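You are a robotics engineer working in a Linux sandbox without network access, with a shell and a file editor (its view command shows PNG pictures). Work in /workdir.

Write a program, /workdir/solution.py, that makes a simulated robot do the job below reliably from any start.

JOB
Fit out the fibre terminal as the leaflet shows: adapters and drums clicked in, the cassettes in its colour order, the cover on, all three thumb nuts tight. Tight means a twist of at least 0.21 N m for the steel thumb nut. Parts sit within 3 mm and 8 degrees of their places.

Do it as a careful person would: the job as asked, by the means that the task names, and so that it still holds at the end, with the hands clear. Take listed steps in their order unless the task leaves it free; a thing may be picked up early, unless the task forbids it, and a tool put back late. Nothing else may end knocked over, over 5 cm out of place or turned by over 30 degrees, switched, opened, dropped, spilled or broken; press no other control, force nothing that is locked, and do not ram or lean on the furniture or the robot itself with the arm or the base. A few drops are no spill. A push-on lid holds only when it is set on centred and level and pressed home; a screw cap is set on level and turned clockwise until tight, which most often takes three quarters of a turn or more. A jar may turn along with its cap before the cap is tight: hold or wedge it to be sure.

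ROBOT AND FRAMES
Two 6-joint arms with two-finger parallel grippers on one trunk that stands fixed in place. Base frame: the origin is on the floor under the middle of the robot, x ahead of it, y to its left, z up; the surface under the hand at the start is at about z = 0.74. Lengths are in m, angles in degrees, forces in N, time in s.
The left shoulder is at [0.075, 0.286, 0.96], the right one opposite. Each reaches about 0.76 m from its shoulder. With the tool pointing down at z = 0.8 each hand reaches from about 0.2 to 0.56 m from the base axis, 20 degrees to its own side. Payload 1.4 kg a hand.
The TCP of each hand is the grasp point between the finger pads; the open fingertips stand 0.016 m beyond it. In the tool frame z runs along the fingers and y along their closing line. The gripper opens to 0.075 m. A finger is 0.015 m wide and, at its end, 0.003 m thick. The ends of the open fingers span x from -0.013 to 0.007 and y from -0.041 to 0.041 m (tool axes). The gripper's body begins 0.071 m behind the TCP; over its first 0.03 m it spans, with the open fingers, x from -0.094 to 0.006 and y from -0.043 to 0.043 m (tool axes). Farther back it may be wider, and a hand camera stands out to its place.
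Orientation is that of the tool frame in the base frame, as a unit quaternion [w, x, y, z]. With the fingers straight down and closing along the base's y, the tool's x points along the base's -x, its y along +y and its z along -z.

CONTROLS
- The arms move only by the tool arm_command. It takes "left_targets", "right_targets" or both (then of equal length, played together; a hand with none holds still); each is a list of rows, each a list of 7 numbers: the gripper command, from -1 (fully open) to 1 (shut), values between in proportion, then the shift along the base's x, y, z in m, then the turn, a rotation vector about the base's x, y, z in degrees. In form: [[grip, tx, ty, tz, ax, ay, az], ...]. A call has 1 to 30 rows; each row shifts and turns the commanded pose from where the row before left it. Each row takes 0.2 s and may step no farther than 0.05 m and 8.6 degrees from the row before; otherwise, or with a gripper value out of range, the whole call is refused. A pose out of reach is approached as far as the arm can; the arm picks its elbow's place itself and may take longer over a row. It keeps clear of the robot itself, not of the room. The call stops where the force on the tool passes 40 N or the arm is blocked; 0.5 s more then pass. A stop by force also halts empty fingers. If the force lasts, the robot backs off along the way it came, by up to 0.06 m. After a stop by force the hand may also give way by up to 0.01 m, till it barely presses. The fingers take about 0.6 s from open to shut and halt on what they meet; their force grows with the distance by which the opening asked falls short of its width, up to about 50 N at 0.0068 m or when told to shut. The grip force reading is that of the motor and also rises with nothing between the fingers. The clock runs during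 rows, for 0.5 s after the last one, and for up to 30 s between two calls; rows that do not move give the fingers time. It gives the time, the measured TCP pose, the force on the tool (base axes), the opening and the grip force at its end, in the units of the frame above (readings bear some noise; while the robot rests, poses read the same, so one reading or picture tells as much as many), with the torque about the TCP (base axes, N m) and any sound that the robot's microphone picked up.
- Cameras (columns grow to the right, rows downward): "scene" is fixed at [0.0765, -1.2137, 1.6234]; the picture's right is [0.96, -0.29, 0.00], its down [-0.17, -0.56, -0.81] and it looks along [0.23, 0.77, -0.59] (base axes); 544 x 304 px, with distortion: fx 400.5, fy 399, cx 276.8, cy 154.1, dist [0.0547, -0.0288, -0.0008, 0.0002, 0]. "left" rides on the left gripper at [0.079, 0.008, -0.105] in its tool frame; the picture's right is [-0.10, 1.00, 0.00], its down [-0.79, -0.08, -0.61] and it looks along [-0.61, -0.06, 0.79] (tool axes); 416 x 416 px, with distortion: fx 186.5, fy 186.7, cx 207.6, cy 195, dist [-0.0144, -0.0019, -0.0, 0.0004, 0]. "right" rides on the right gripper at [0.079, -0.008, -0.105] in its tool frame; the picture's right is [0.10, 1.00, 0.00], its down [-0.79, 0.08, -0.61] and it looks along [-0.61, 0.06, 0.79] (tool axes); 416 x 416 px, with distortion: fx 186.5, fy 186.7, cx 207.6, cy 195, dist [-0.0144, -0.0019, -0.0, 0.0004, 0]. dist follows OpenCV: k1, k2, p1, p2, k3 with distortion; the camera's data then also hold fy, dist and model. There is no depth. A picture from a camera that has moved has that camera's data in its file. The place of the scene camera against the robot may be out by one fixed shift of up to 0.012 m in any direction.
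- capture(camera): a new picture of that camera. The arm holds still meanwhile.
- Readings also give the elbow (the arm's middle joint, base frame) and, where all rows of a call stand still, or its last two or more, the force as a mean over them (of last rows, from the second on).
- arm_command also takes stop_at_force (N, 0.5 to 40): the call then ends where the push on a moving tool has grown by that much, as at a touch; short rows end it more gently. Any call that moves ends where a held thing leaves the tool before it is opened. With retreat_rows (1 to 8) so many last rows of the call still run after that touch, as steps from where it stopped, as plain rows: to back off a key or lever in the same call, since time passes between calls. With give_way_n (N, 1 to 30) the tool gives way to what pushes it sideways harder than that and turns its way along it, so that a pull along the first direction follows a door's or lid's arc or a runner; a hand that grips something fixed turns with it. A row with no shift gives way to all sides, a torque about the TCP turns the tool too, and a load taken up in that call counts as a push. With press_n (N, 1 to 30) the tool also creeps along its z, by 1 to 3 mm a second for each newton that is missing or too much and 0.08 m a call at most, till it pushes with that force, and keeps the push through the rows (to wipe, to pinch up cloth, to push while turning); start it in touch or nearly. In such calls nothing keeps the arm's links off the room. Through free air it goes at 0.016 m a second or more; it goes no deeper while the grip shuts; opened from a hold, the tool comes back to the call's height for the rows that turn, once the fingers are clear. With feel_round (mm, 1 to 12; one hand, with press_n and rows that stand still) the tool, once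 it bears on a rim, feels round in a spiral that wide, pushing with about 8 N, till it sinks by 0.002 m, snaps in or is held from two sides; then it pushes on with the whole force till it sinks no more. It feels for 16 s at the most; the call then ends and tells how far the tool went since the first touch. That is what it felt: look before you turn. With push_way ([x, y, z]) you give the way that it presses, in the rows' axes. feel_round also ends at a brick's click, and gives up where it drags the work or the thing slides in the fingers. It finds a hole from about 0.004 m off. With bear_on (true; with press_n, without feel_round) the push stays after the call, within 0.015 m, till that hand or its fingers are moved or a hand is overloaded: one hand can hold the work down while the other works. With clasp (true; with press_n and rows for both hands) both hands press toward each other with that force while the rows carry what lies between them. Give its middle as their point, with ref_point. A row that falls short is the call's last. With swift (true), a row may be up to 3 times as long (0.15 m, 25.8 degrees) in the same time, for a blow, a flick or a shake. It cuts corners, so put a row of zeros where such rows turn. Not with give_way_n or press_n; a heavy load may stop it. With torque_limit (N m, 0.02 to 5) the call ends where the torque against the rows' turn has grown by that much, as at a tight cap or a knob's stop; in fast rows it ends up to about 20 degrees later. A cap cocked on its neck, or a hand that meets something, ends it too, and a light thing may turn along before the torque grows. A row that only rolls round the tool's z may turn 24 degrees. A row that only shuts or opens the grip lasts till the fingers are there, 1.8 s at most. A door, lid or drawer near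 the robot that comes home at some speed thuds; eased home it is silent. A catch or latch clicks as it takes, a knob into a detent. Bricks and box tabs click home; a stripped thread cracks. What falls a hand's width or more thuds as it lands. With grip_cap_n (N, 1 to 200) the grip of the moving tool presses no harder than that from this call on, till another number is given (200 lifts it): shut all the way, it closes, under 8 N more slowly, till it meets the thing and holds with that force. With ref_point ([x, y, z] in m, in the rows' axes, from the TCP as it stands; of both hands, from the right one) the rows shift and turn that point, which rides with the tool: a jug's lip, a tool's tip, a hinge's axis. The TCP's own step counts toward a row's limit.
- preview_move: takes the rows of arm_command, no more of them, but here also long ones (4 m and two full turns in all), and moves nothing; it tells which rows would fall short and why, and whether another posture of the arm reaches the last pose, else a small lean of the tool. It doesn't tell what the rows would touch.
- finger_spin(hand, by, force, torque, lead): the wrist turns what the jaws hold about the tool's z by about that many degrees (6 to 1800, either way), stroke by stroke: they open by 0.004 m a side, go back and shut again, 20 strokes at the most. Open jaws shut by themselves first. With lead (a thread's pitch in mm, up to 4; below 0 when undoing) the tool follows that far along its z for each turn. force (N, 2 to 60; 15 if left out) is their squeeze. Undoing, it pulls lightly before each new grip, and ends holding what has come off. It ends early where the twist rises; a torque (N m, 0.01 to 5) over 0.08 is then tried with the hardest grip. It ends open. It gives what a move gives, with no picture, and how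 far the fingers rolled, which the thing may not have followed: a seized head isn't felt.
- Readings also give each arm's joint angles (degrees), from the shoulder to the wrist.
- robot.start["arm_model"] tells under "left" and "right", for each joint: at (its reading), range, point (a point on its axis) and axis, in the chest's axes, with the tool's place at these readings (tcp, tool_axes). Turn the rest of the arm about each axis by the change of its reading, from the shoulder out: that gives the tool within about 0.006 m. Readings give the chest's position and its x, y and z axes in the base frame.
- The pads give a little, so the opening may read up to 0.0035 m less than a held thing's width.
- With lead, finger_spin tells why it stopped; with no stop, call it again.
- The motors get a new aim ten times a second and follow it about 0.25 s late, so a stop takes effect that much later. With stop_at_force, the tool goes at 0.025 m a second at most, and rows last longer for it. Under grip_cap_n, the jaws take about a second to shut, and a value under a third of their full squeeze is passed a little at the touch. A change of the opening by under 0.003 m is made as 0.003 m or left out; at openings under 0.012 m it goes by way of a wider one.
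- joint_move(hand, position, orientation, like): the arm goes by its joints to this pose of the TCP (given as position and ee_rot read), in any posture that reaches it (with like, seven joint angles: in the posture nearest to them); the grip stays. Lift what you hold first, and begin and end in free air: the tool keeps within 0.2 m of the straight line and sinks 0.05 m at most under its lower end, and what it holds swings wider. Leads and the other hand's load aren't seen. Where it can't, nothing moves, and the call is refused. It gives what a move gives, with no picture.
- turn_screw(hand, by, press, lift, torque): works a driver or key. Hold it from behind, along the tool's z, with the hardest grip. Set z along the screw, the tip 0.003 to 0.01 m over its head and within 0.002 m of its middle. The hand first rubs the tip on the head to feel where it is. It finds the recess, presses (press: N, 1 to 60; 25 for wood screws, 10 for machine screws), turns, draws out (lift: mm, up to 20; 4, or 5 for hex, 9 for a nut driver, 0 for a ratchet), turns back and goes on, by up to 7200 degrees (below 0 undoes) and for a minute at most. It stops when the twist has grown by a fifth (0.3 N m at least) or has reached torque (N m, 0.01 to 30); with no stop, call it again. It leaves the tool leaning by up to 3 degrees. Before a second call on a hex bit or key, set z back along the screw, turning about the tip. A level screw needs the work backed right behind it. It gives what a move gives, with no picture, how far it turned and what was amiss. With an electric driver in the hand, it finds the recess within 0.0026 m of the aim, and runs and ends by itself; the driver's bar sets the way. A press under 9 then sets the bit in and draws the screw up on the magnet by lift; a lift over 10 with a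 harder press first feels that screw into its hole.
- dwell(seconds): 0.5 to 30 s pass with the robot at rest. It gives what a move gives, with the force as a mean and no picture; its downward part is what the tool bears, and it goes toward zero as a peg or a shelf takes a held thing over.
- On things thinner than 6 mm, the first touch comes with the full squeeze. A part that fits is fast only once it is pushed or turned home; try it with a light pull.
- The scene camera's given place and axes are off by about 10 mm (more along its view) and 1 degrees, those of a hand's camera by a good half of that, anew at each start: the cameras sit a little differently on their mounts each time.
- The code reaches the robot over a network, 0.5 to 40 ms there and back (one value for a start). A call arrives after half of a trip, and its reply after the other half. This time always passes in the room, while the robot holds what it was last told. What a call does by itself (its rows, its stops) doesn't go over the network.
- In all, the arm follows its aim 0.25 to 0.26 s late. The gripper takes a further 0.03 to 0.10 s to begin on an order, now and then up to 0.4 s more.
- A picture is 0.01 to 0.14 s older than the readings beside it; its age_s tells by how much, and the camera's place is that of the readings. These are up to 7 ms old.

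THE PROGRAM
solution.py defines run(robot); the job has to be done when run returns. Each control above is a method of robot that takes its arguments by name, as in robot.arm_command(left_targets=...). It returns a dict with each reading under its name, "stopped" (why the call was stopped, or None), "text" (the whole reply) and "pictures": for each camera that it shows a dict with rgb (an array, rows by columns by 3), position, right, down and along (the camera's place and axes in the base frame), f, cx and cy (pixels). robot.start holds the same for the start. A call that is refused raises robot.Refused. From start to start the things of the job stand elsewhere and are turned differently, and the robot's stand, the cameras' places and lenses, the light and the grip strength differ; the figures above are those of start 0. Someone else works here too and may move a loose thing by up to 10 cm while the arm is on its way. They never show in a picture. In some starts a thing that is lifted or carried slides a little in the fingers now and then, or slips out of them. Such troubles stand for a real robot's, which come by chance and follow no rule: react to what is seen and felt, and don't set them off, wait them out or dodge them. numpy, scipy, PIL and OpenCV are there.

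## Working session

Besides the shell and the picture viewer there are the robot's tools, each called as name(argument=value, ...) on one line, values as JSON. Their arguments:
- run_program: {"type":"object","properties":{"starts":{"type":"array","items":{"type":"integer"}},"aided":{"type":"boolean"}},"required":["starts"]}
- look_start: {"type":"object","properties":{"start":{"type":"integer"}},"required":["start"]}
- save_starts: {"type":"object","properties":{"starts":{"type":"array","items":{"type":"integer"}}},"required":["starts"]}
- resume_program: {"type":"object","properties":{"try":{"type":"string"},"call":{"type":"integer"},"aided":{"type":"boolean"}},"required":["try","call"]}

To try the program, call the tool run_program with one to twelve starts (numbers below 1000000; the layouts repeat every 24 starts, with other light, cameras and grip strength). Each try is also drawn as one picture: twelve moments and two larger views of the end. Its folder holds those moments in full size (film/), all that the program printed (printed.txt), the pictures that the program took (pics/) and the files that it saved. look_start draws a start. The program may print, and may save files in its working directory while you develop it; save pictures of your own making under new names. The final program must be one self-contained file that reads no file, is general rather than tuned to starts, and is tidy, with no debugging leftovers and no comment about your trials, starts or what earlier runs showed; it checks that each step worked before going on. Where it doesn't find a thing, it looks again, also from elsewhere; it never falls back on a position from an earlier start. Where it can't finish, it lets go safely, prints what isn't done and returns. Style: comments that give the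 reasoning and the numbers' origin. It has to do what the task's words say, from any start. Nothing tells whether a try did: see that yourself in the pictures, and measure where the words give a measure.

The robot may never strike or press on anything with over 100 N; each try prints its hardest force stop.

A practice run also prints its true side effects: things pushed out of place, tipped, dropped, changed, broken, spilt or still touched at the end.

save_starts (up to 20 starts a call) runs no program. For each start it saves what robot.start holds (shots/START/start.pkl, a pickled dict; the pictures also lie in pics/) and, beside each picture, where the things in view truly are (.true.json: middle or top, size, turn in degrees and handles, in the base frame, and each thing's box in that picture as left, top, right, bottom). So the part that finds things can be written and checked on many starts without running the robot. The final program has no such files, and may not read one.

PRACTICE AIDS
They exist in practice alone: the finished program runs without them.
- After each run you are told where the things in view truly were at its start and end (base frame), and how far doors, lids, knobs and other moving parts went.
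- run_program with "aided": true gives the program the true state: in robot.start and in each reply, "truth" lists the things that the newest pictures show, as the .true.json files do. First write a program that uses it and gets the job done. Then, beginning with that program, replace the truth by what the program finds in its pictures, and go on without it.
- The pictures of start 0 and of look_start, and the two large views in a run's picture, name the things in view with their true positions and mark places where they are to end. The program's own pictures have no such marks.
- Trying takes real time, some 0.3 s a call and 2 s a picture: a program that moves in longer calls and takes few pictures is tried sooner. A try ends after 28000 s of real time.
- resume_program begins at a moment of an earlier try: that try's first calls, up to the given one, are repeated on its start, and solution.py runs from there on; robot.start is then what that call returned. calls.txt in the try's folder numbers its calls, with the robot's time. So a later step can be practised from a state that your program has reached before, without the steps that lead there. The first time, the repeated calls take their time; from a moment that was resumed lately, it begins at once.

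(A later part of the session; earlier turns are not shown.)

run_program(starts=[301,302,303,304,305,306,307,308,309,310,311,312], aided=true)

```text
start 301: the program ran to its end; ended at 2895 s after 1787 calls; force stops 0; side effects: none; picture: runs/024_start301/film.png
truly, at the start (base frame, m): terminal housing middle [0.623, 0.038, 0.777], turned -104.0 degrees; splitter cartridge middle [0.56, 0.291, 0.746], turned 48.0 degrees; blue splice cassette middle [0.618, 0.472, 0.744], turned -96.0 degrees; orange splice cassette middle [0.704, 0.266, 0.744], turned -105.0 degrees; green splice cassette middle [0.488, 0.521, 0.744], turned -156.0 degrees; brown splice cassette middle [0.767, 0.453, 0.744], turned 36.0 degrees; desiccant capsule middle [0.602, -0.166, 0.755], turned -42.0 degrees; cable grommet middle [0.395, 0.068, 0.751], turned 165.0 degrees; cable grommet middle [0.455, -0.107, 0.751], turned -33.0 degrees; cable grommet middle [0.453, -0.447, 0.751], turned 62.0 degrees; clear cover middle [0.725, -0.347, 0.768], turned 169.0 degrees; single adapter middle [0.445, 0.183, 0.753], turned -90.0 degrees; twin adapter middle [0.445, 0.279, 0.753], turned -90.0 degrees; twin adapter middle [0.445, 0.228, 0.753], turned -90.0 degrees; twin adapter middle [0.445, 0.142, 0.753], turned -90.0 degrees; twin adapter middle [0.445, 0.091, 0.753], turned -90.0 degrees
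truly, at the end (base frame, m): terminal housing middle [0.512, 0.451, 0.777], turned -64.0 degrees; splitter cartridge middle [0.582, 0.416, 0.756], turned 116.0 degrees; blue splice cassette middle [0.53, 0.521, 0.748], turned 116.0 degrees; orange splice cassette middle [0.53, 0.52, 0.757], turned 117.0 degrees; green splice cassette middle [0.53, 0.521, 0.766], turned 117.0 degrees; brown splice cassette middle [0.529, 0.521, 0.775], turned -63.0 degrees; desiccant capsule middle [0.505, 0.447, 0.759], turned -136.0 degrees; cable grommet middle [0.389, 0.468, 0.763], turned 117.0 degrees; cable grommet middle [0.42, 0.405, 0.763], turned -64.0 degrees; cable grommet middle [0.451, 0.342, 0.763], turned 116.0 degrees; clear cover middle [0.512, 0.45, 0.802], turned 116.0 degrees; twin adapter middle [0.494, 0.364, 0.763], turned -64.0 degrees; twin adapter middle [0.477, 0.398, 0.763], turned -64.0 degrees; twin adapter middle [0.443, 0.466, 0.763], turned 116.0 degrees; twin adapter middle [0.46, 0.432, 0.763], turned 116.0 degrees; slack drum middle [0.478, 0.503, 0.755], turned -53.0 degrees
2896 []

start 302: the program ran to its end; ended at 2412 s after 1473 calls; force stops 0; side effects: none; picture: runs/024_start302/film.png
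truly, at the start (base frame, m): terminal housing middle [0.524, 0.016, 0.777], turned -84.0 degrees; splitter cartridge middle [0.483, 0.343, 0.746], turned 84.0 degrees; blue splice cassette middle [0.622, 0.451, 0.744], turned 16.0 degrees; orange splice cassette middle [0.61, 0.217, 0.744], turned 0.0 degrees; green splice cassette middle [0.467, 0.233, 0.744], turned 172.0 degrees; brown splice cassette middle [0.775, 0.33, 0.744], turned 89.0 degrees; desiccant capsule middle [0.346, -0.234, 0.755], turned -97.0 degrees; cable grommet middle [0.301, -0.165, 0.751], turned -7.0 degrees; cable grommet middle [0.647, -0.155, 0.751], turned -166.0 degrees; cable grommet middle [0.363, -0.329, 0.751], turned 79.0 degrees; clear cover middle [0.539, -0.408, 0.768], turned 78.0 degrees; single adapter middle [0.342, 0.134, 0.753], turned -90.0 degrees; twin adapter middle [0.338, 0.232, 0.753], turned -88.0 degrees; twin adapter middle [0.345, 0.178, 0.753], turned -90.0 degrees; twin adapter middle [0.345, 0.092, 0.753], turned -90.0 degrees; twin adapter middle [0.358, -0.045, 0.745], turned -117.0 degrees
truly, at the end (base frame, m): terminal housing middle [0.469, 0.059, 0.777], turned -94.0 degrees; splitter cartridge middle [0.512, -0.006, 0.756], turned -95.0 degrees; blue splice cassette middle [0.521, 0.11, 0.748], turned -94.0 degrees; orange splice cassette middle [0.521, 0.11, 0.757], turned -94.0 degrees; green splice cassette middle [0.521, 0.11, 0.766], turned 86.0 degrees; brown splice cassette middle [0.52, 0.11, 0.775], turned 86.0 degrees; desiccant capsule middle [0.462, 0.06, 0.759], turned -128.0 degrees; cable grommet middle [0.362, -0.003, 0.763], turned 86.0 degrees; cable grommet middle [0.371, 0.136, 0.763], turned -94.0 degrees; cable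 grommet middle [0.367, 0.066, 0.763], turned 86.0 degrees; clear cover middle [0.471, 0.06, 0.802], turned -94.0 degrees; single adapter middle [0.42, 0.139, 0.763], turned -94.0 degrees; twin adapter middle [0.41, -0.007, 0.763], turned -95.0 degrees; twin adapter middle [0.415, 0.069, 0.763], turned -94.0 degrees; twin adapter middle [0.418, 0.107, 0.763], turned -95.0 degrees; twin adapter middle [0.412, 0.031, 0.763], turned -94.0 degrees
2412 []

start 303: the program ran to its end; ended at 3022 s after 1874 calls; force stops 0; side effects: none; picture: runs/024_start303/film.png
truly, at the start (base frame, m): terminal housing middle [0.553, -0.064, 0.777], turned -98.0 degrees; splitter cartridge middle [0.316, 0.261, 0.746], turned -175.0 degrees; blue splice cassette middle [0.582, 0.319, 0.744], turned -109.0 degrees; orange splice cassette middle [0.444, 0.239, 0.744], turned 75.0 degrees; green splice cassette middle [0.566, 0.161, 0.744], turned -96.0 degrees; brown splice cassette middle [0.745, 0.198, 0.744], turned 154.0 degrees; desiccant capsule middle [0.308, -0.406, 0.755], turned -137.0 degrees; cable grommet middle [0.383, -0.137, 0.751], turned 20.0 degrees; cable grommet middle [0.358, -0.42, 0.751], turned 26.0 degrees; cable grommet middle [0.387, -0.507, 0.751], turned -15.0 degrees; clear cover middle [0.553, -0.413, 0.768], turned 82.0 degrees; single adapter middle [0.337, 0.086, 0.753], turned -90.0 degrees; twin adapter middle [0.407, 0.126, 0.745], turned -87.0 degrees; twin adapter middle [0.344, 0.142, 0.753], turned -93.0 degrees; twin adapter middle [0.361, -0.077, 0.745], turned -63.0 degrees; twin adapter middle [0.346, 0.008, 0.753], turned -99.0 degrees
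truly, at the end (base frame, m): terminal housing middle [0.495, -0.103, 0.777], turned -77.0 degrees; splitter cartridge middle [0.554, -0.152, 0.756], turned -77.0 degrees; blue splice cassette middle [0.528, -0.039, 0.748], turned -77.0 degrees; orange splice cassette middle [0.528, -0.038, 0.757], turned 103.0 degrees; green splice cassette middle [0.528, -0.038, 0.766], turned -77.0 degrees; brown splice cassette middle [0.528, -0.038, 0.775], turned 103.0 degrees; desiccant capsule middle [0.486, -0.104, 0.759], turned -71.0 degrees; cable grommet middle [0.378, -0.058, 0.763], turned 103.0 degrees; cable grommet middle [0.409, -0.194, 0.763], turned 103.0 degrees; cable grommet middle [0.394, -0.126, 0.763], turned 103.0 degrees; clear cover middle [0.495, -0.101, 0.802], turned -77.0 degrees; single adapter middle [0.424, -0.041, 0.763], turned -77.0 degrees; twin adapter middle [0.457, -0.183, 0.763], turned -77.0 degrees; twin adapter middle [0.431, -0.072, 0.763], turned -77.0 degrees; twin adapter middle [0.448, -0.146, 0.763], turned -77.0 degrees; twin adapter middle [0.44, -0.109, 0.763], turned -77.0 degrees
3022 []

start 304: the program ran to its end; ended at 2628 s after 1578 calls; force stops 0; side effects: none; picture: runs/024_start304/film.png
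truly, at the start (base frame, m): terminal housing middle [0.501, -0.063, 0.777], turned -91.0 degrees; splitter cartridge middle [0.422, 0.18, 0.746], turned 72.0 degrees; blue splice cassette middle [0.465, 0.365, 0.744], turned 83.0 degrees; orange splice cassette middle [0.693, 0.29, 0.744], turned 97.0 degrees; green splice cassette middle [0.604, 0.145, 0.744], turned -116.0 degrees; brown splice cassette middle [0.583, 0.274, 0.744], turned 135.0 degrees; desiccant capsule middle [0.345, -0.171, 0.755], turned -20.0 degrees; cable grommet middle [0.381, -0.514, 0.751], turned 68.0 degrees; cable grommet middle [0.353, -0.096, 0.751], turned -67.0 degrees; cable grommet middle [0.322, -0.418, 0.751], turned 115.0 degrees; clear cover middle [0.534, -0.398, 0.768], turned -93.0 degrees; single adapter middle [0.345, 0.083, 0.753], turned -90.0 degrees; twin adapter middle [0.349, 0.18, 0.753], turned -96.0 degrees; twin adapter middle [0.345, 0.128, 0.753], turned -90.0 degrees; twin adapter middle [0.345, 0.042, 0.753], turned -90.0 degrees; twin adapter middle [0.342, -0.016, 0.753], turned -93.0 degrees
truly, at the end (base frame, m): terminal housing middle [0.501, -0.018, 0.777], turned -74.0 degrees; splitter cartridge middle [0.563, -0.064, 0.756], turned 106.0 degrees; blue splice cassette middle [0.531, 0.049, 0.748], turned 106.0 degrees; orange splice cassette middle [0.531, 0.048, 0.757], turned -74.0 degrees; green splice cassette middle [0.531, 0.048, 0.766], turned 106.0 degrees; brown splice cassette middle [0.531, 0.048, 0.775], turned 106.0 degrees; desiccant capsule middle [0.493, -0.02, 0.759], turned 11.0 degrees; cable grommet middle [0.402, -0.046, 0.763], turned -74.0 degrees; cable grommet middle [0.421, -0.113, 0.763], turned -74.0 degrees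; cable grommet middle [0.383, 0.021, 0.763], turned -74.0 degrees; clear cover middle [0.503, -0.018, 0.802], turned -74.0 degrees; single adapter middle [0.427, 0.04, 0.763], turned -74.0 degrees; twin adapter middle [0.467, -0.099, 0.763], turned -74.0 degrees; twin adapter middle [0.457, -0.063, 0.763], turned -73.0 degrees; twin adapter middle [0.446, -0.026, 0.763], turned -73.0 degrees; twin adapter middle [0.436, 0.01, 0.763], turned -73.0 degrees
2628 []

start 305: the program ran to its end; ended at 3099 s after 1856 calls; force stops 0; side effects: none; picture: runs/024_start305/film.png
truly, at the start (base frame, m): terminal housing middle [0.581, -0.116, 0.777], turned -4.0 degrees; splitter cartridge middle [0.493, 0.144, 0.746], turned -118.0 degrees; blue splice cassette middle [0.409, 0.273, 0.744], turned -79.0 degrees; orange splice cassette middle [0.679, 0.094, 0.744], turned 84.0 degrees; green splice cassette middle [0.597, 0.088, 0.744], turned -92.0 degrees; brown splice cassette middle [0.605, 0.285, 0.744], turned -14.0 degrees; desiccant capsule middle [0.37, -0.469, 0.755], turned 64.0 degrees; cable grommet middle [0.372, -0.18, 0.751], turned -10.0 degrees; cable grommet middle [0.426, -0.566, 0.751], turned -71.0 degrees; cable grommet middle [0.346, -0.281, 0.751], turned -46.0 degrees; clear cover middle [0.595, -0.441, 0.768], turned -96.0 degrees; single adapter middle [0.395, 0.033, 0.753], turned -90.0 degrees; twin adapter middle [0.401, 0.158, 0.753], turned -104.0 degrees; twin adapter middle [0.395, 0.078, 0.753], turned -90.0 degrees; twin adapter middle [0.395, -0.008, 0.753], turned -90.0 degrees; twin adapter middle [0.466, 0.062, 0.745], turned -94.0 degrees
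truly, at the end (base frame, m): terminal housing middle [0.534, -0.044, 0.777], turned -83.0 degrees; splitter cartridge middle [0.589, -0.099, 0.756], turned 97.0 degrees; blue splice cassette middle [0.574, 0.017, 0.748], turned -83.0 degrees; orange splice cassette middle [0.574, 0.016, 0.757], turned 97.0 degrees; green splice cassette middle [0.574, 0.017, 0.766], turned 97.0 degrees; brown splice cassette middle [0.574, 0.017, 0.775], turned -82.0 degrees; desiccant capsule middle [0.527, -0.045, 0.759], turned 24.0 degrees; cable grommet middle [0.423, 0.012, 0.763], turned 97.0 degrees; cable grommet middle [0.432, -0.057, 0.763], turned 97.0 degrees; cable grommet middle [0.441, -0.126, 0.763], turned 98.0 degrees; clear cover middle [0.534, -0.045, 0.802], turned 97.0 degrees; single adapter middle [0.47, 0.024, 0.763], turned 97.0 degrees; twin adapter middle [0.489, -0.12, 0.763], turned 97.0 degrees; twin adapter middle [0.474, -0.007, 0.763], turned 98.0 degrees; twin adapter middle [0.479, -0.044, 0.763], turned 97.0 degrees; twin adapter middle [0.484, -0.082, 0.763], turned 97.0 degrees
3099 []

start 306: the program ran to its end; ended at 2365 s after 1417 calls; force stops 0; side effects: none; picture: runs/024_start306/film.png
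truly, at the start (base frame, m): terminal housing middle [0.455, -0.113, 0.777], turned -92.0 degrees; splitter cartridge middle [0.475, 0.079, 0.746], turned 89.0 degrees; blue splice cassette middle [0.481, 0.344, 0.744], turned -146.0 degrees; orange splice cassette middle [0.564, 0.12, 0.744], turned -86.0 degrees; green splice cassette middle [0.337, 0.289, 0.744], turned 41.0 degrees; brown splice cassette middle [0.666, 0.355, 0.744], turned 107.0 degrees; desiccant capsule middle [0.289, -0.601, 0.755], turned 73.0 degrees; cable grommet middle [0.317, -0.528, 0.751], turned 67.0 degrees; cable grommet middle [0.436, -0.272, 0.751], turned 176.0 degrees; cable grommet middle [0.308, -0.459, 0.751], turned 52.0 degrees; clear cover middle [0.493, -0.489, 0.768], turned -2.0 degrees; single adapter middle [0.298, 0.065, 0.753], turned -91.0 degrees; twin adapter middle [0.286, 0.17, 0.75], turned -83.0 degrees; twin adapter middle [0.385, 0.073, 0.745], turned -83.0 degrees; twin adapter middle [0.295, -0.008, 0.753], turned -90.0 degrees; twin adapter middle [0.299, -0.072, 0.753], turned -90.0 degrees
truly, at the end (base frame, m): terminal housing middle [0.453, -0.12, 0.777], turned -95.0 degrees; splitter cartridge middle [0.495, -0.186, 0.756], turned 85.0 degrees; blue splice cassette middle [0.505, -0.07, 0.748], turned -95.0 degrees; orange splice cassette middle [0.505, -0.069, 0.757], turned -95.0 degrees; green splice cassette middle [0.505, -0.07, 0.766], turned 85.0 degrees; brown splice cassette middle [0.504, -0.069, 0.775], turned 85.0 degrees; desiccant capsule middle [0.445, -0.12, 0.759], turned 145.0 degrees; cable grommet middle [0.356, -0.042, 0.763], turned -95.0 degrees; cable grommet middle [0.345, -0.182, 0.763], turned 85.0 degrees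; cable grommet middle [0.35, -0.112, 0.763], turned 85.0 degrees; clear cover middle [0.454, -0.119, 0.802], turned 86.0 degrees; single adapter middle [0.405, -0.04, 0.763], turned -95.0 degrees; twin adapter middle [0.393, -0.185, 0.763], turned 85.0 degrees; twin adapter middle [0.396, -0.147, 0.763], turned -95.0 degrees; twin adapter middle [0.402, -0.071, 0.763], turned -95.0 degrees; twin adapter middle [0.399, -0.109, 0.763], turned -95.0 degrees
2365 []

start 307: the program ran to its end; ended at 2433 s after 1419 calls; force stops 0; side effects: none; picture: runs/024_start307/film.png
truly, at the start (base frame, m): terminal housing middle [0.525, 0.045, 0.777], turned -89.0 degrees; splitter cartridge middle [0.423, 0.239, 0.746], turned 114.0 degrees; blue splice cassette middle [0.521, 0.457, 0.744], turned 72.0 degrees; orange splice cassette middle [0.615, 0.249, 0.744], turned -98.0 degrees; green splice cassette middle [0.52, 0.274, 0.744], turned -87.0 degrees; brown splice cassette middle [0.765, 0.438, 0.744], turned -168.0 degrees; desiccant capsule middle [0.379, -0.391, 0.755], turned -14.0 degrees; cable grommet middle [0.315, -0.319, 0.751], turned -93.0 degrees; cable grommet middle [0.332, -0.365, 0.751], turned 162.0 degrees; cable grommet middle [0.51, -0.46, 0.751], turned 34.0 degrees; clear cover middle [0.555, -0.26, 0.768], turned -92.0 degrees; single adapter middle [0.345, 0.183, 0.753], turned -90.0 degrees; twin adapter middle [0.335, 0.33, 0.745], turned -76.0 degrees; twin adapter middle [0.345, 0.235, 0.753], turned -92.0 degrees; twin adapter middle [0.345, 0.142, 0.753], turned -90.0 degrees; twin adapter middle [0.343, 0.079, 0.753], turned -93.0 degrees
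truly, at the end (base frame, m): terminal housing middle [0.467, 0.047, 0.777], turned -88.0 degrees; splitter cartridge middle [0.516, -0.013, 0.756], turned 92.0 degrees; blue splice cassette middle [0.512, 0.103, 0.748], turned -88.0 degrees; orange splice cassette middle [0.511, 0.103, 0.757], turned 92.0 degrees; green splice cassette middle [0.511, 0.103, 0.766], turned -87.0 degrees; brown splice cassette middle [0.511, 0.103, 0.775], turned 93.0 degrees; desiccant capsule middle [0.459, 0.046, 0.759], turned 33.0 degrees; cable grommet middle [0.361, 0.112, 0.763], turned -88.0 degrees; cable grommet middle [0.363, 0.042, 0.763], turned -88.0 degrees; cable grommet middle [0.366, -0.028, 0.763], turned 92.0 degrees; clear cover middle [0.466, 0.048, 0.802], turned 92.0 degrees; single adapter middle [0.408, 0.12, 0.763], turned -87.0 degrees; twin adapter middle [0.415, -0.025, 0.763], turned 93.0 degrees; twin adapter middle [0.413, 0.013, 0.763], turned -87.0 degrees; twin adapter middle [0.411, 0.051, 0.763], turned -88.0 degrees; twin adapter middle [0.41, 0.089, 0.763], turned -87.0 degrees
2433 []

start 308: the program ran to its end; ended at 2768 s after 1657 calls; force stops 0; side effects: none; picture: runs/024_start308/film.png
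truly, at the start (base frame, m): terminal housing middle [0.493, -0.041, 0.777], turned -100.0 degrees; splitter cartridge middle [0.388, 0.214, 0.746], turned -95.0 degrees; blue splice cassette middle [0.28, 0.341, 0.744], turned 97.0 degrees; orange splice cassette middle [0.43, 0.469, 0.744], turned 36.0 degrees; green splice cassette middle [0.501, 0.177, 0.744], turned 35.0 degrees; brown splice cassette middle [0.731, 0.321, 0.744], turned 86.0 degrees; desiccant capsule middle [0.286, -0.127, 0.755], turned 94.0 degrees; cable grommet middle [0.259, -0.314, 0.751], turned 58.0 degrees; cable grommet middle [0.314, -0.029, 0.751], turned 136.0 degrees; cable grommet middle [0.39, -0.222, 0.751], turned 120.0 degrees; clear cover middle [0.554, -0.394, 0.768], turned 94.0 degrees; single adapter middle [0.297, 0.139, 0.753], turned -93.0 degrees; twin adapter middle [0.29, 0.246, 0.753], turned -91.0 degrees; twin adapter middle [0.3, 0.192, 0.753], turned -89.0 degrees; twin adapter middle [0.295, 0.092, 0.753], turned -90.0 degrees; twin adapter middle [0.295, 0.026, 0.753], turned -92.0 degrees
truly, at the end (base frame, m): terminal housing middle [0.473, 0.028, 0.777], turned -71.0 degrees; splitter cartridge middle [0.538, -0.016, 0.756], turned -71.0 degrees; blue splice cassette middle [0.501, 0.095, 0.748], turned -71.0 degrees; orange splice cassette middle [0.501, 0.095, 0.757], turned -71.0 degrees; green splice cassette middle [0.501, 0.095, 0.766], turned 109.0 degrees; brown splice cassette middle [0.5, 0.095, 0.775], turned 108.0 degrees; desiccant capsule middle [0.466, 0.025, 0.759], turned -171.0 degrees; cable grommet middle [0.398, -0.072, 0.763], turned 109.0 degrees; cable grommet middle [0.353, 0.061, 0.763], turned 109.0 degrees; cable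 grommet middle [0.375, -0.006, 0.763], turned -71.0 degrees; clear cover middle [0.472, 0.028, 0.802], turned -71.0 degrees; single adapter middle [0.397, 0.082, 0.763], turned -71.0 degrees; twin adapter middle [0.443, -0.056, 0.763], turned -72.0 degrees; twin adapter middle [0.431, -0.02, 0.763], turned -72.0 degrees; twin adapter middle [0.419, 0.016, 0.763], turned -71.0 degrees; twin adapter middle [0.407, 0.052, 0.763], turned -71.0 degrees
2768 []

start 309: the program ran to its end; ended at 781 s after 328 calls; force stops 0; side effects: none; picture: runs/024_start309/film.png
truly, at the start (base frame, m): terminal housing middle [0.505, -0.065, 0.777], turned -90.0 degrees; splitter cartridge middle [0.414, 0.126, 0.746], turned -94.0 degrees; blue splice cassette middle [0.483, 0.354, 0.744], turned 109.0 degrees; orange splice cassette middle [0.665, 0.158, 0.744], turned -94.0 degrees; green splice cassette middle [0.532, 0.151, 0.744], turned 125.0 degrees; brown splice cassette middle [0.703, 0.308, 0.744], turned -127.0 degrees; desiccant capsule middle [0.452, -0.247, 0.755], turned 17.0 degrees; cable grommet middle [0.36, -0.249, 0.751], turned -112.0 degrees; cable grommet middle [0.368, -0.529, 0.751], turned -143.0 degrees; cable grommet middle [0.414, -0.516, 0.751], turned -64.0 degrees; clear cover middle [0.645, -0.424, 0.768], turned -178.0 degrees; single adapter middle [0.345, 0.083, 0.753], turned -90.0 degrees; twin adapter middle [0.345, 0.179, 0.753], turned -90.0 degrees; twin adapter middle [0.345, 0.128, 0.753], turned -90.0 degrees; twin adapter middle [0.345, 0.042, 0.753], turned -90.0 degrees; twin adapter middle [0.345, -0.009, 0.753], turned -90.0 degrees
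truly, at the end (base frame, m): terminal housing middle [0.505, -0.065, 0.777], turned -90.0 degrees; splitter cartridge middle [0.414, 0.126, 0.746], turned -94.0 degrees; blue splice cassette middle [0.483, 0.354, 0.744], turned 109.0 degrees; orange splice cassette middle [0.665, 0.158, 0.744], turned -94.0 degrees; green splice cassette middle [0.532, 0.151, 0.744], turned 125.0 degrees; brown splice cassette middle [0.703, 0.308, 0.744], turned -127.0 degrees; desiccant capsule middle [0.452, -0.247, 0.755], turned 17.0 degrees; cable grommet middle [0.36, -0.249, 0.751], turned -112.0 degrees; cable grommet middle [0.368, -0.529, 0.751], turned -143.0 degrees; cable grommet middle [0.414, -0.516, 0.751], turned -64.0 degrees; clear cover middle [0.645, -0.424, 0.768], turned -178.0 degrees; single adapter middle [0.345, 0.083, 0.753], turned -90.0 degrees; twin adapter middle [0.345, 0.128, 0.753], turned -90.0 degrees; twin adapter middle [0.345, 0.042, 0.753], turned -90.0 degrees; twin adapter middle [0.345, -0.009, 0.753], turned -90.0 degrees; steel thumb nut middle [0.687, -0.096, 0.747], turned 165.0 degrees
781 ['adapter 1', 'adapter 2', 'adapter 3', 'adapter 4', 'adapter 5', 'splitter', 'blue cassette', 'orange cassette', 'green cassette', 'brown cassette', 'stack nut', 'capsule', 'left drum', 'right drum', 'grommet 1', 'grommet 2', 'grommet 3', 'cover', 'left cover nut', 'right cover nut']

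start 310: the program ran to its end; ended at 2263 s after 1283 calls; force stops 0; side effects: none; picture: runs/024_start310/film.png
truly, at the start (base frame, m): terminal housing middle [0.455, -0.115, 0.777], turned -90.0 degrees; splitter cartridge middle [0.426, 0.301, 0.746], turned -2.0 degrees; blue splice cassette middle [0.451, 0.109, 0.744], turned -91.0 degrees; orange splice cassette middle [0.57, 0.121, 0.744], turned -95.0 degrees; green splice cassette middle [0.373, 0.139, 0.744], turned 94.0 degrees; brown splice cassette middle [0.589, 0.263, 0.744], turned -88.0 degrees; desiccant capsule middle [0.364, -0.419, 0.755], turned -41.0 degrees; cable grommet middle [0.308, -0.416, 0.751], turned 70.0 degrees; cable grommet middle [0.302, -0.189, 0.751], turned 49.0 degrees; cable grommet middle [0.266, -0.37, 0.751], turned -13.0 degrees; clear cover middle [0.512, -0.454, 0.768], turned 93.0 degrees; single adapter middle [0.295, 0.033, 0.753], turned -90.0 degrees; twin adapter middle [0.294, 0.164, 0.751], turned -84.0 degrees; twin adapter middle [0.3, 0.105, 0.753], turned -94.0 degrees; twin adapter middle [0.295, -0.008, 0.753], turned -90.0 degrees; twin adapter middle [0.295, -0.059, 0.753], turned -90.0 degrees
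truly, at the end (base frame, m): terminal housing middle [0.431, -0.119, 0.777], turned -87.0 degrees; splitter cartridge middle [0.481, -0.179, 0.756], turned 93.0 degrees; blue splice cassette middle [0.476, -0.063, 0.748], turned 93.0 degrees; orange splice cassette middle [0.475, -0.063, 0.757], turned -87.0 degrees; green splice cassette middle [0.475, -0.063, 0.766], turned 93.0 degrees; brown splice cassette middle [0.475, -0.063, 0.775], turned 93.0 degrees; desiccant capsule middle [0.422, -0.12, 0.759], turned -10.0 degrees; cable grommet middle [0.308, -0.416, 0.751], turned 70.0 degrees; cable grommet middle [0.302, -0.189, 0.751], turned 49.0 degrees; cable grommet middle [0.266, -0.37, 0.751], turned -13.0 degrees; clear cover middle [0.512, -0.454, 0.768], turned 93.0 degrees; twin adapter middle [0.379, -0.192, 0.763], turned -87.0 degrees; twin adapter middle [0.374, -0.078, 0.763], turned -87.0 degrees; twin adapter middle [0.376, -0.116, 0.763], turned -87.0 degrees; twin adapter middle [0.377, -0.154, 0.763], turned -87.0 degrees; slack drum middle [0.814, 0.047, 0.756], turned 146.0 degrees
2263 ['right drum', 'grommet 1', 'grommet 2', 'grommet 3', 'cover', 'left cover nut', 'right cover nut']

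start 311: the program ran to its end; ended at 173 s after 57 calls; force stops 0; side effects: none; picture: runs/024_start311/film.png
truly, at the start (base frame, m): terminal housing middle [0.593, 0.093, 0.777], turned -89.0 degrees; splitter cartridge middle [0.538, 0.303, 0.746], turned 105.0 degrees; blue splice cassette middle [0.598, 0.434, 0.744], turned -73.0 degrees; orange splice cassette middle [0.79, 0.291, 0.744], turned -73.0 degrees; green splice cassette middle [0.643, 0.305, 0.744], turned -108.0 degrees; brown splice cassette middle [0.624, 0.604, 0.744], turned -62.0 degrees; desiccant capsule middle [0.463, -0.392, 0.755], turned -110.0 degrees; cable grommet middle [0.733, 0.127, 0.751], turned -119.0 degrees; cable grommet middle [0.478, -0.167, 0.751], turned 44.0 degrees; cable grommet middle [0.487, -0.251, 0.751], turned -64.0 degrees; clear cover middle [0.646, -0.188, 0.768], turned -89.0 degrees; single adapter middle [0.445, 0.233, 0.753], turned -90.0 degrees; twin adapter middle [0.448, 0.343, 0.753], turned -102.0 degrees; twin adapter middle [0.447, 0.288, 0.753], turned -88.0 degrees; twin adapter middle [0.445, 0.192, 0.753], turned -90.0 degrees; twin adapter middle [0.447, 0.104, 0.751], turned -92.0 degrees
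truly, at the end (base frame, m): terminal housing middle [0.593, 0.093, 0.777], turned -89.0 degrees; splitter cartridge middle [0.538, 0.303, 0.746], turned 105.0 degrees; blue splice cassette middle [0.598, 0.434, 0.744], turned -73.0 degrees; orange splice cassette middle [0.79, 0.291, 0.744], turned -73.0 degrees; green splice cassette middle [0.643, 0.305, 0.744], turned -108.0 degrees; brown splice cassette middle [0.624, 0.604, 0.744], turned -62.0 degrees; desiccant capsule middle [0.463, -0.392, 0.755], turned -110.0 degrees; cable grommet middle [0.733, 0.127, 0.751], turned -119.0 degrees; cable grommet middle [0.478, -0.167, 0.751], turned 44.0 degrees; cable grommet middle [0.487, -0.251, 0.751], turned -64.0 degrees; clear cover middle [0.646, -0.188, 0.768], turned -89.0 degrees; single adapter middle [0.445, 0.233, 0.753], turned -90.0 degrees; twin adapter middle [0.448, 0.343, 0.753], turned -102.0 degrees; twin adapter middle [0.447, 0.288, 0.753], turned -88.0 degrees; twin adapter middle [0.445, 0.192, 0.753], turned -90.0 degrees; twin adapter middle [0.447, 0.104, 0.751], turned -92.0 degrees
173 ['adapter 1', 'adapter 2', 'adapter 3', 'adapter 4', 'adapter 5', 'splitter', 'blue cassette', 'orange cassette', 'green cassette', 'brown cassette', 'stack nut', 'capsule', 'left drum', 'right drum', 'grommet 1', 'grommet 2', 'grommet 3', 'cover', 'left cover nut', 'right cover nut']

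start 312: the program ran to its end; ended at 1249 s after 875 calls; force stops 0; side effects: none; picture: runs/024_start312/film.png
truly, at the start (base frame, m): terminal housing middle [0.488, -0.126, 0.777], turned -92.0 degrees; splitter cartridge middle [0.274, 0.298, 0.746], turned -131.0 degrees; blue splice cassette middle [0.378, 0.112, 0.744], turned -78.0 degrees; orange splice cassette middle [0.603, 0.083, 0.744], turned -146.0 degrees; green splice cassette middle [0.406, 0.239, 0.744], turned -73.0 degrees; brown splice cassette middle [0.537, 0.223, 0.744], turned -63.0 degrees; desiccant capsule middle [0.259, -0.522, 0.755], turned -138.0 degrees; cable grommet middle [0.296, -0.338, 0.751], turned 178.0 degrees; cable grommet middle [0.354, -0.348, 0.751], turned 82.0 degrees; cable grommet middle [0.271, -0.285, 0.751], turned -99.0 degrees; clear cover middle [0.511, -0.419, 0.768], turned -94.0 degrees; single adapter middle [0.295, 0.033, 0.753], turned -90.0 degrees; twin adapter middle [0.294, 0.134, 0.753], turned -102.0 degrees; twin adapter middle [0.295, 0.078, 0.753], turned -90.0 degrees; twin adapter middle [0.295, -0.008, 0.753], turned -90.0 degrees; twin adapter middle [0.327, -0.141, 0.745], turned -104.0 degrees
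truly, at the end (base frame, m): terminal housing middle [0.412, -0.124, 0.777], turned -93.0 degrees; splitter cartridge middle [0.274, 0.298, 0.746], turned -131.0 degrees; blue splice cassette middle [0.378, 0.112, 0.744], turned -78.0 degrees; orange splice cassette middle [0.603, 0.083, 0.744], turned -146.0 degrees; green splice cassette middle [0.406, 0.239, 0.744], turned -73.0 degrees; brown splice cassette middle [0.537, 0.223, 0.744], turned -63.0 degrees; desiccant capsule middle [0.259, -0.522, 0.755], turned -138.0 degrees; cable grommet middle [0.296, -0.338, 0.751], turned 178.0 degrees; cable grommet middle [0.354, -0.348, 0.751], turned 82.0 degrees; cable grommet middle [0.271, -0.285, 0.751], turned -99.0 degrees; clear cover middle [0.511, -0.419, 0.768], turned -94.0 degrees; single adapter middle [0.361, -0.045, 0.763], turned -93.0 degrees; twin adapter middle [0.36, -0.077, 0.763], turned -93.0 degrees; twin adapter middle [0.357, -0.115, 0.763], turned -93.0 degrees; twin adapter middle [0.355, -0.153, 0.763], turned -93.0 degrees; twin adapter middle [0.32, -0.455, 0.745], turned -136.0 degrees
1249 ['adapter 5', 'splitter', 'blue cassette', 'orange cassette', 'green cassette', 'brown cassette', 'stack nut', 'capsule', 'left drum', 'right drum', 'grommet 1', 'grommet 2', 'grommet 3', 'cover', 'left cover nut', 'right cover nut']
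```

```bash
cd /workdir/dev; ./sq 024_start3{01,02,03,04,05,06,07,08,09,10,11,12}
```

```text
== 024_start301
[1911s c1300 p232] TROUBLE the cover does not come free
[2896s c1787 p310] cpu 517.86 wall 8741.28
== 024_start302
[2412s c1473 p253] cpu 434.18 wall 6921.52
== 024_start303
[386s c261 p57] TROUBLE the green adapter is not where it was
[752s c519 p105] HEARD heard: thud
[752s c519 p105] TROUBLE the left arm: stopped in row 6 (left hand): the held thing left the tool; the commanded pose is
[752s c519 p105] TROUBLE the orange cassette has left the fingers
[787s c541 p110] cannot 25.63 -4.67
[787s c541 p110] TROUBLE the orange cassette cannot be fitted as it is held
[821s c568 p116] cannot 25.68 -3.98
[821s c568 p116] TROUBLE the orange cassette cannot be fitted as it is held
[932s c650 p133] TROUBLE the right arm: stopped in row 10 (right hand): the held thing left the tool; the commanded pose
[932s c650 p133] TROUBLE the orange cassette has left the fingers
[948s c659 p135] TROUBLE the orange cassette is not where it was
[1451s c989 p203] TROUBLE the brown cassette was not gripped properly
   x9 cannot  
   x9 TROUBLE the orange cassette cannot be fitted as it is held
[3022s c1874 p349] cpu 591.6 wall 8431.65
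== 024_start304
[2628s c1578 p275] cpu 493.0 wall 8591.82
== 024_start305
[791s c527 p103] cannot 23.74 -4.49
[791s c527 p103] TROUBLE the orange cassette cannot be fitted as it is held
[1500s c973 p179] TROUBLE the drum is not where it was
[1507s c979 p181] TROUBLE the drum is not where it was
[2059s c1362 p254] cannot -3.93 8.0
[2059s c1362 p254] TROUBLE the cover cannot be fitted as it is held
[2111s c1406 p262] TROUBLE the housing is not where it was
   x3 TROUBLE the drum is not where it was
[3099s c1856 p334] cpu 664.16 wall 8481.87
== 024_start306
[393s c269 p59] TROUBLE the green adapter cannot be taken as planned
[1232s c807 p154] TROUBLE the drum cannot be taken as planned
[1413s c960 p182] TROUBLE the grommet is not where it was
[1439s c976 p187] TROUBLE the grommet is not where it was
   x3 TROUBLE the grommet is not where it was
[2365s c1417 p265] cpu 465.35 wall 6621.94
== 024_start307
[384s c261 p57] TROUBLE the green adapter is not where it was
[1574s c1078 p199] TROUBLE the housing is not where it was
[2433s c1419 p253] cpu 464.54 wall 8050.19
== 024_start308
[628s c441 p86] TROUBLE the housing is not where it was
[1537s c1039 p185] TROUBLE the right drum does not enter its guides
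[2245s c1458 p257] TROUBLE the housing is not where it was
   x3 TROUBLE the housing is not where it was
[2768s c1657 p290] cpu 554.92 wall 8366.72
== 024_start309
[428s c204 p63] TROUBLE the blue adapter is not to be seen
[648s c279 p87] TROUBLE the blue adapter is not to be seen
[781s c328 p102] cpu 362.43 wall 1708.66
== 024_start310
[380s c258 p57] TROUBLE the green adapter cannot be taken as planned
[639s c428 p88] TROUBLE the blue cassette is not where it was
[795s c528 p108] cannot 9.01 -4.49
[795s c528 p108] TROUBLE the orange cassette cannot be fitted as it is held
[1482s c958 p179] TROUBLE the drum has left the fingers
[1498s c971 p182] TROUBLE the drum is out of reach
[1531s c980 p185] TROUBLE the drum is out of reach
[2145s c1225 p264] TROUBLE the drum is not to be seen
   x11 TROUBLE the drum is out of reach
[2263s c1283 p282] cpu 645.51 wall 5497.74
== 024_start311
[55s c20 p5] TROUBLE the housing is not to be seen
[109s c38 p11] TROUBLE the housing is not to be seen
   x3 TROUBLE the housing is not to be seen
[173s c57 p17] cpu 95.01 wall 478.64
== 024_start312
[527s c372 p78] TROUBLE the adapter 5 does not enter its guides
[674s c471 p91] TROUBLE the adapter 5 does not enter its guides
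   x6 TROUBLE the adapter  does not enter its guides
[1249s c875 p144] cpu 207.22 wall 3294.8
```

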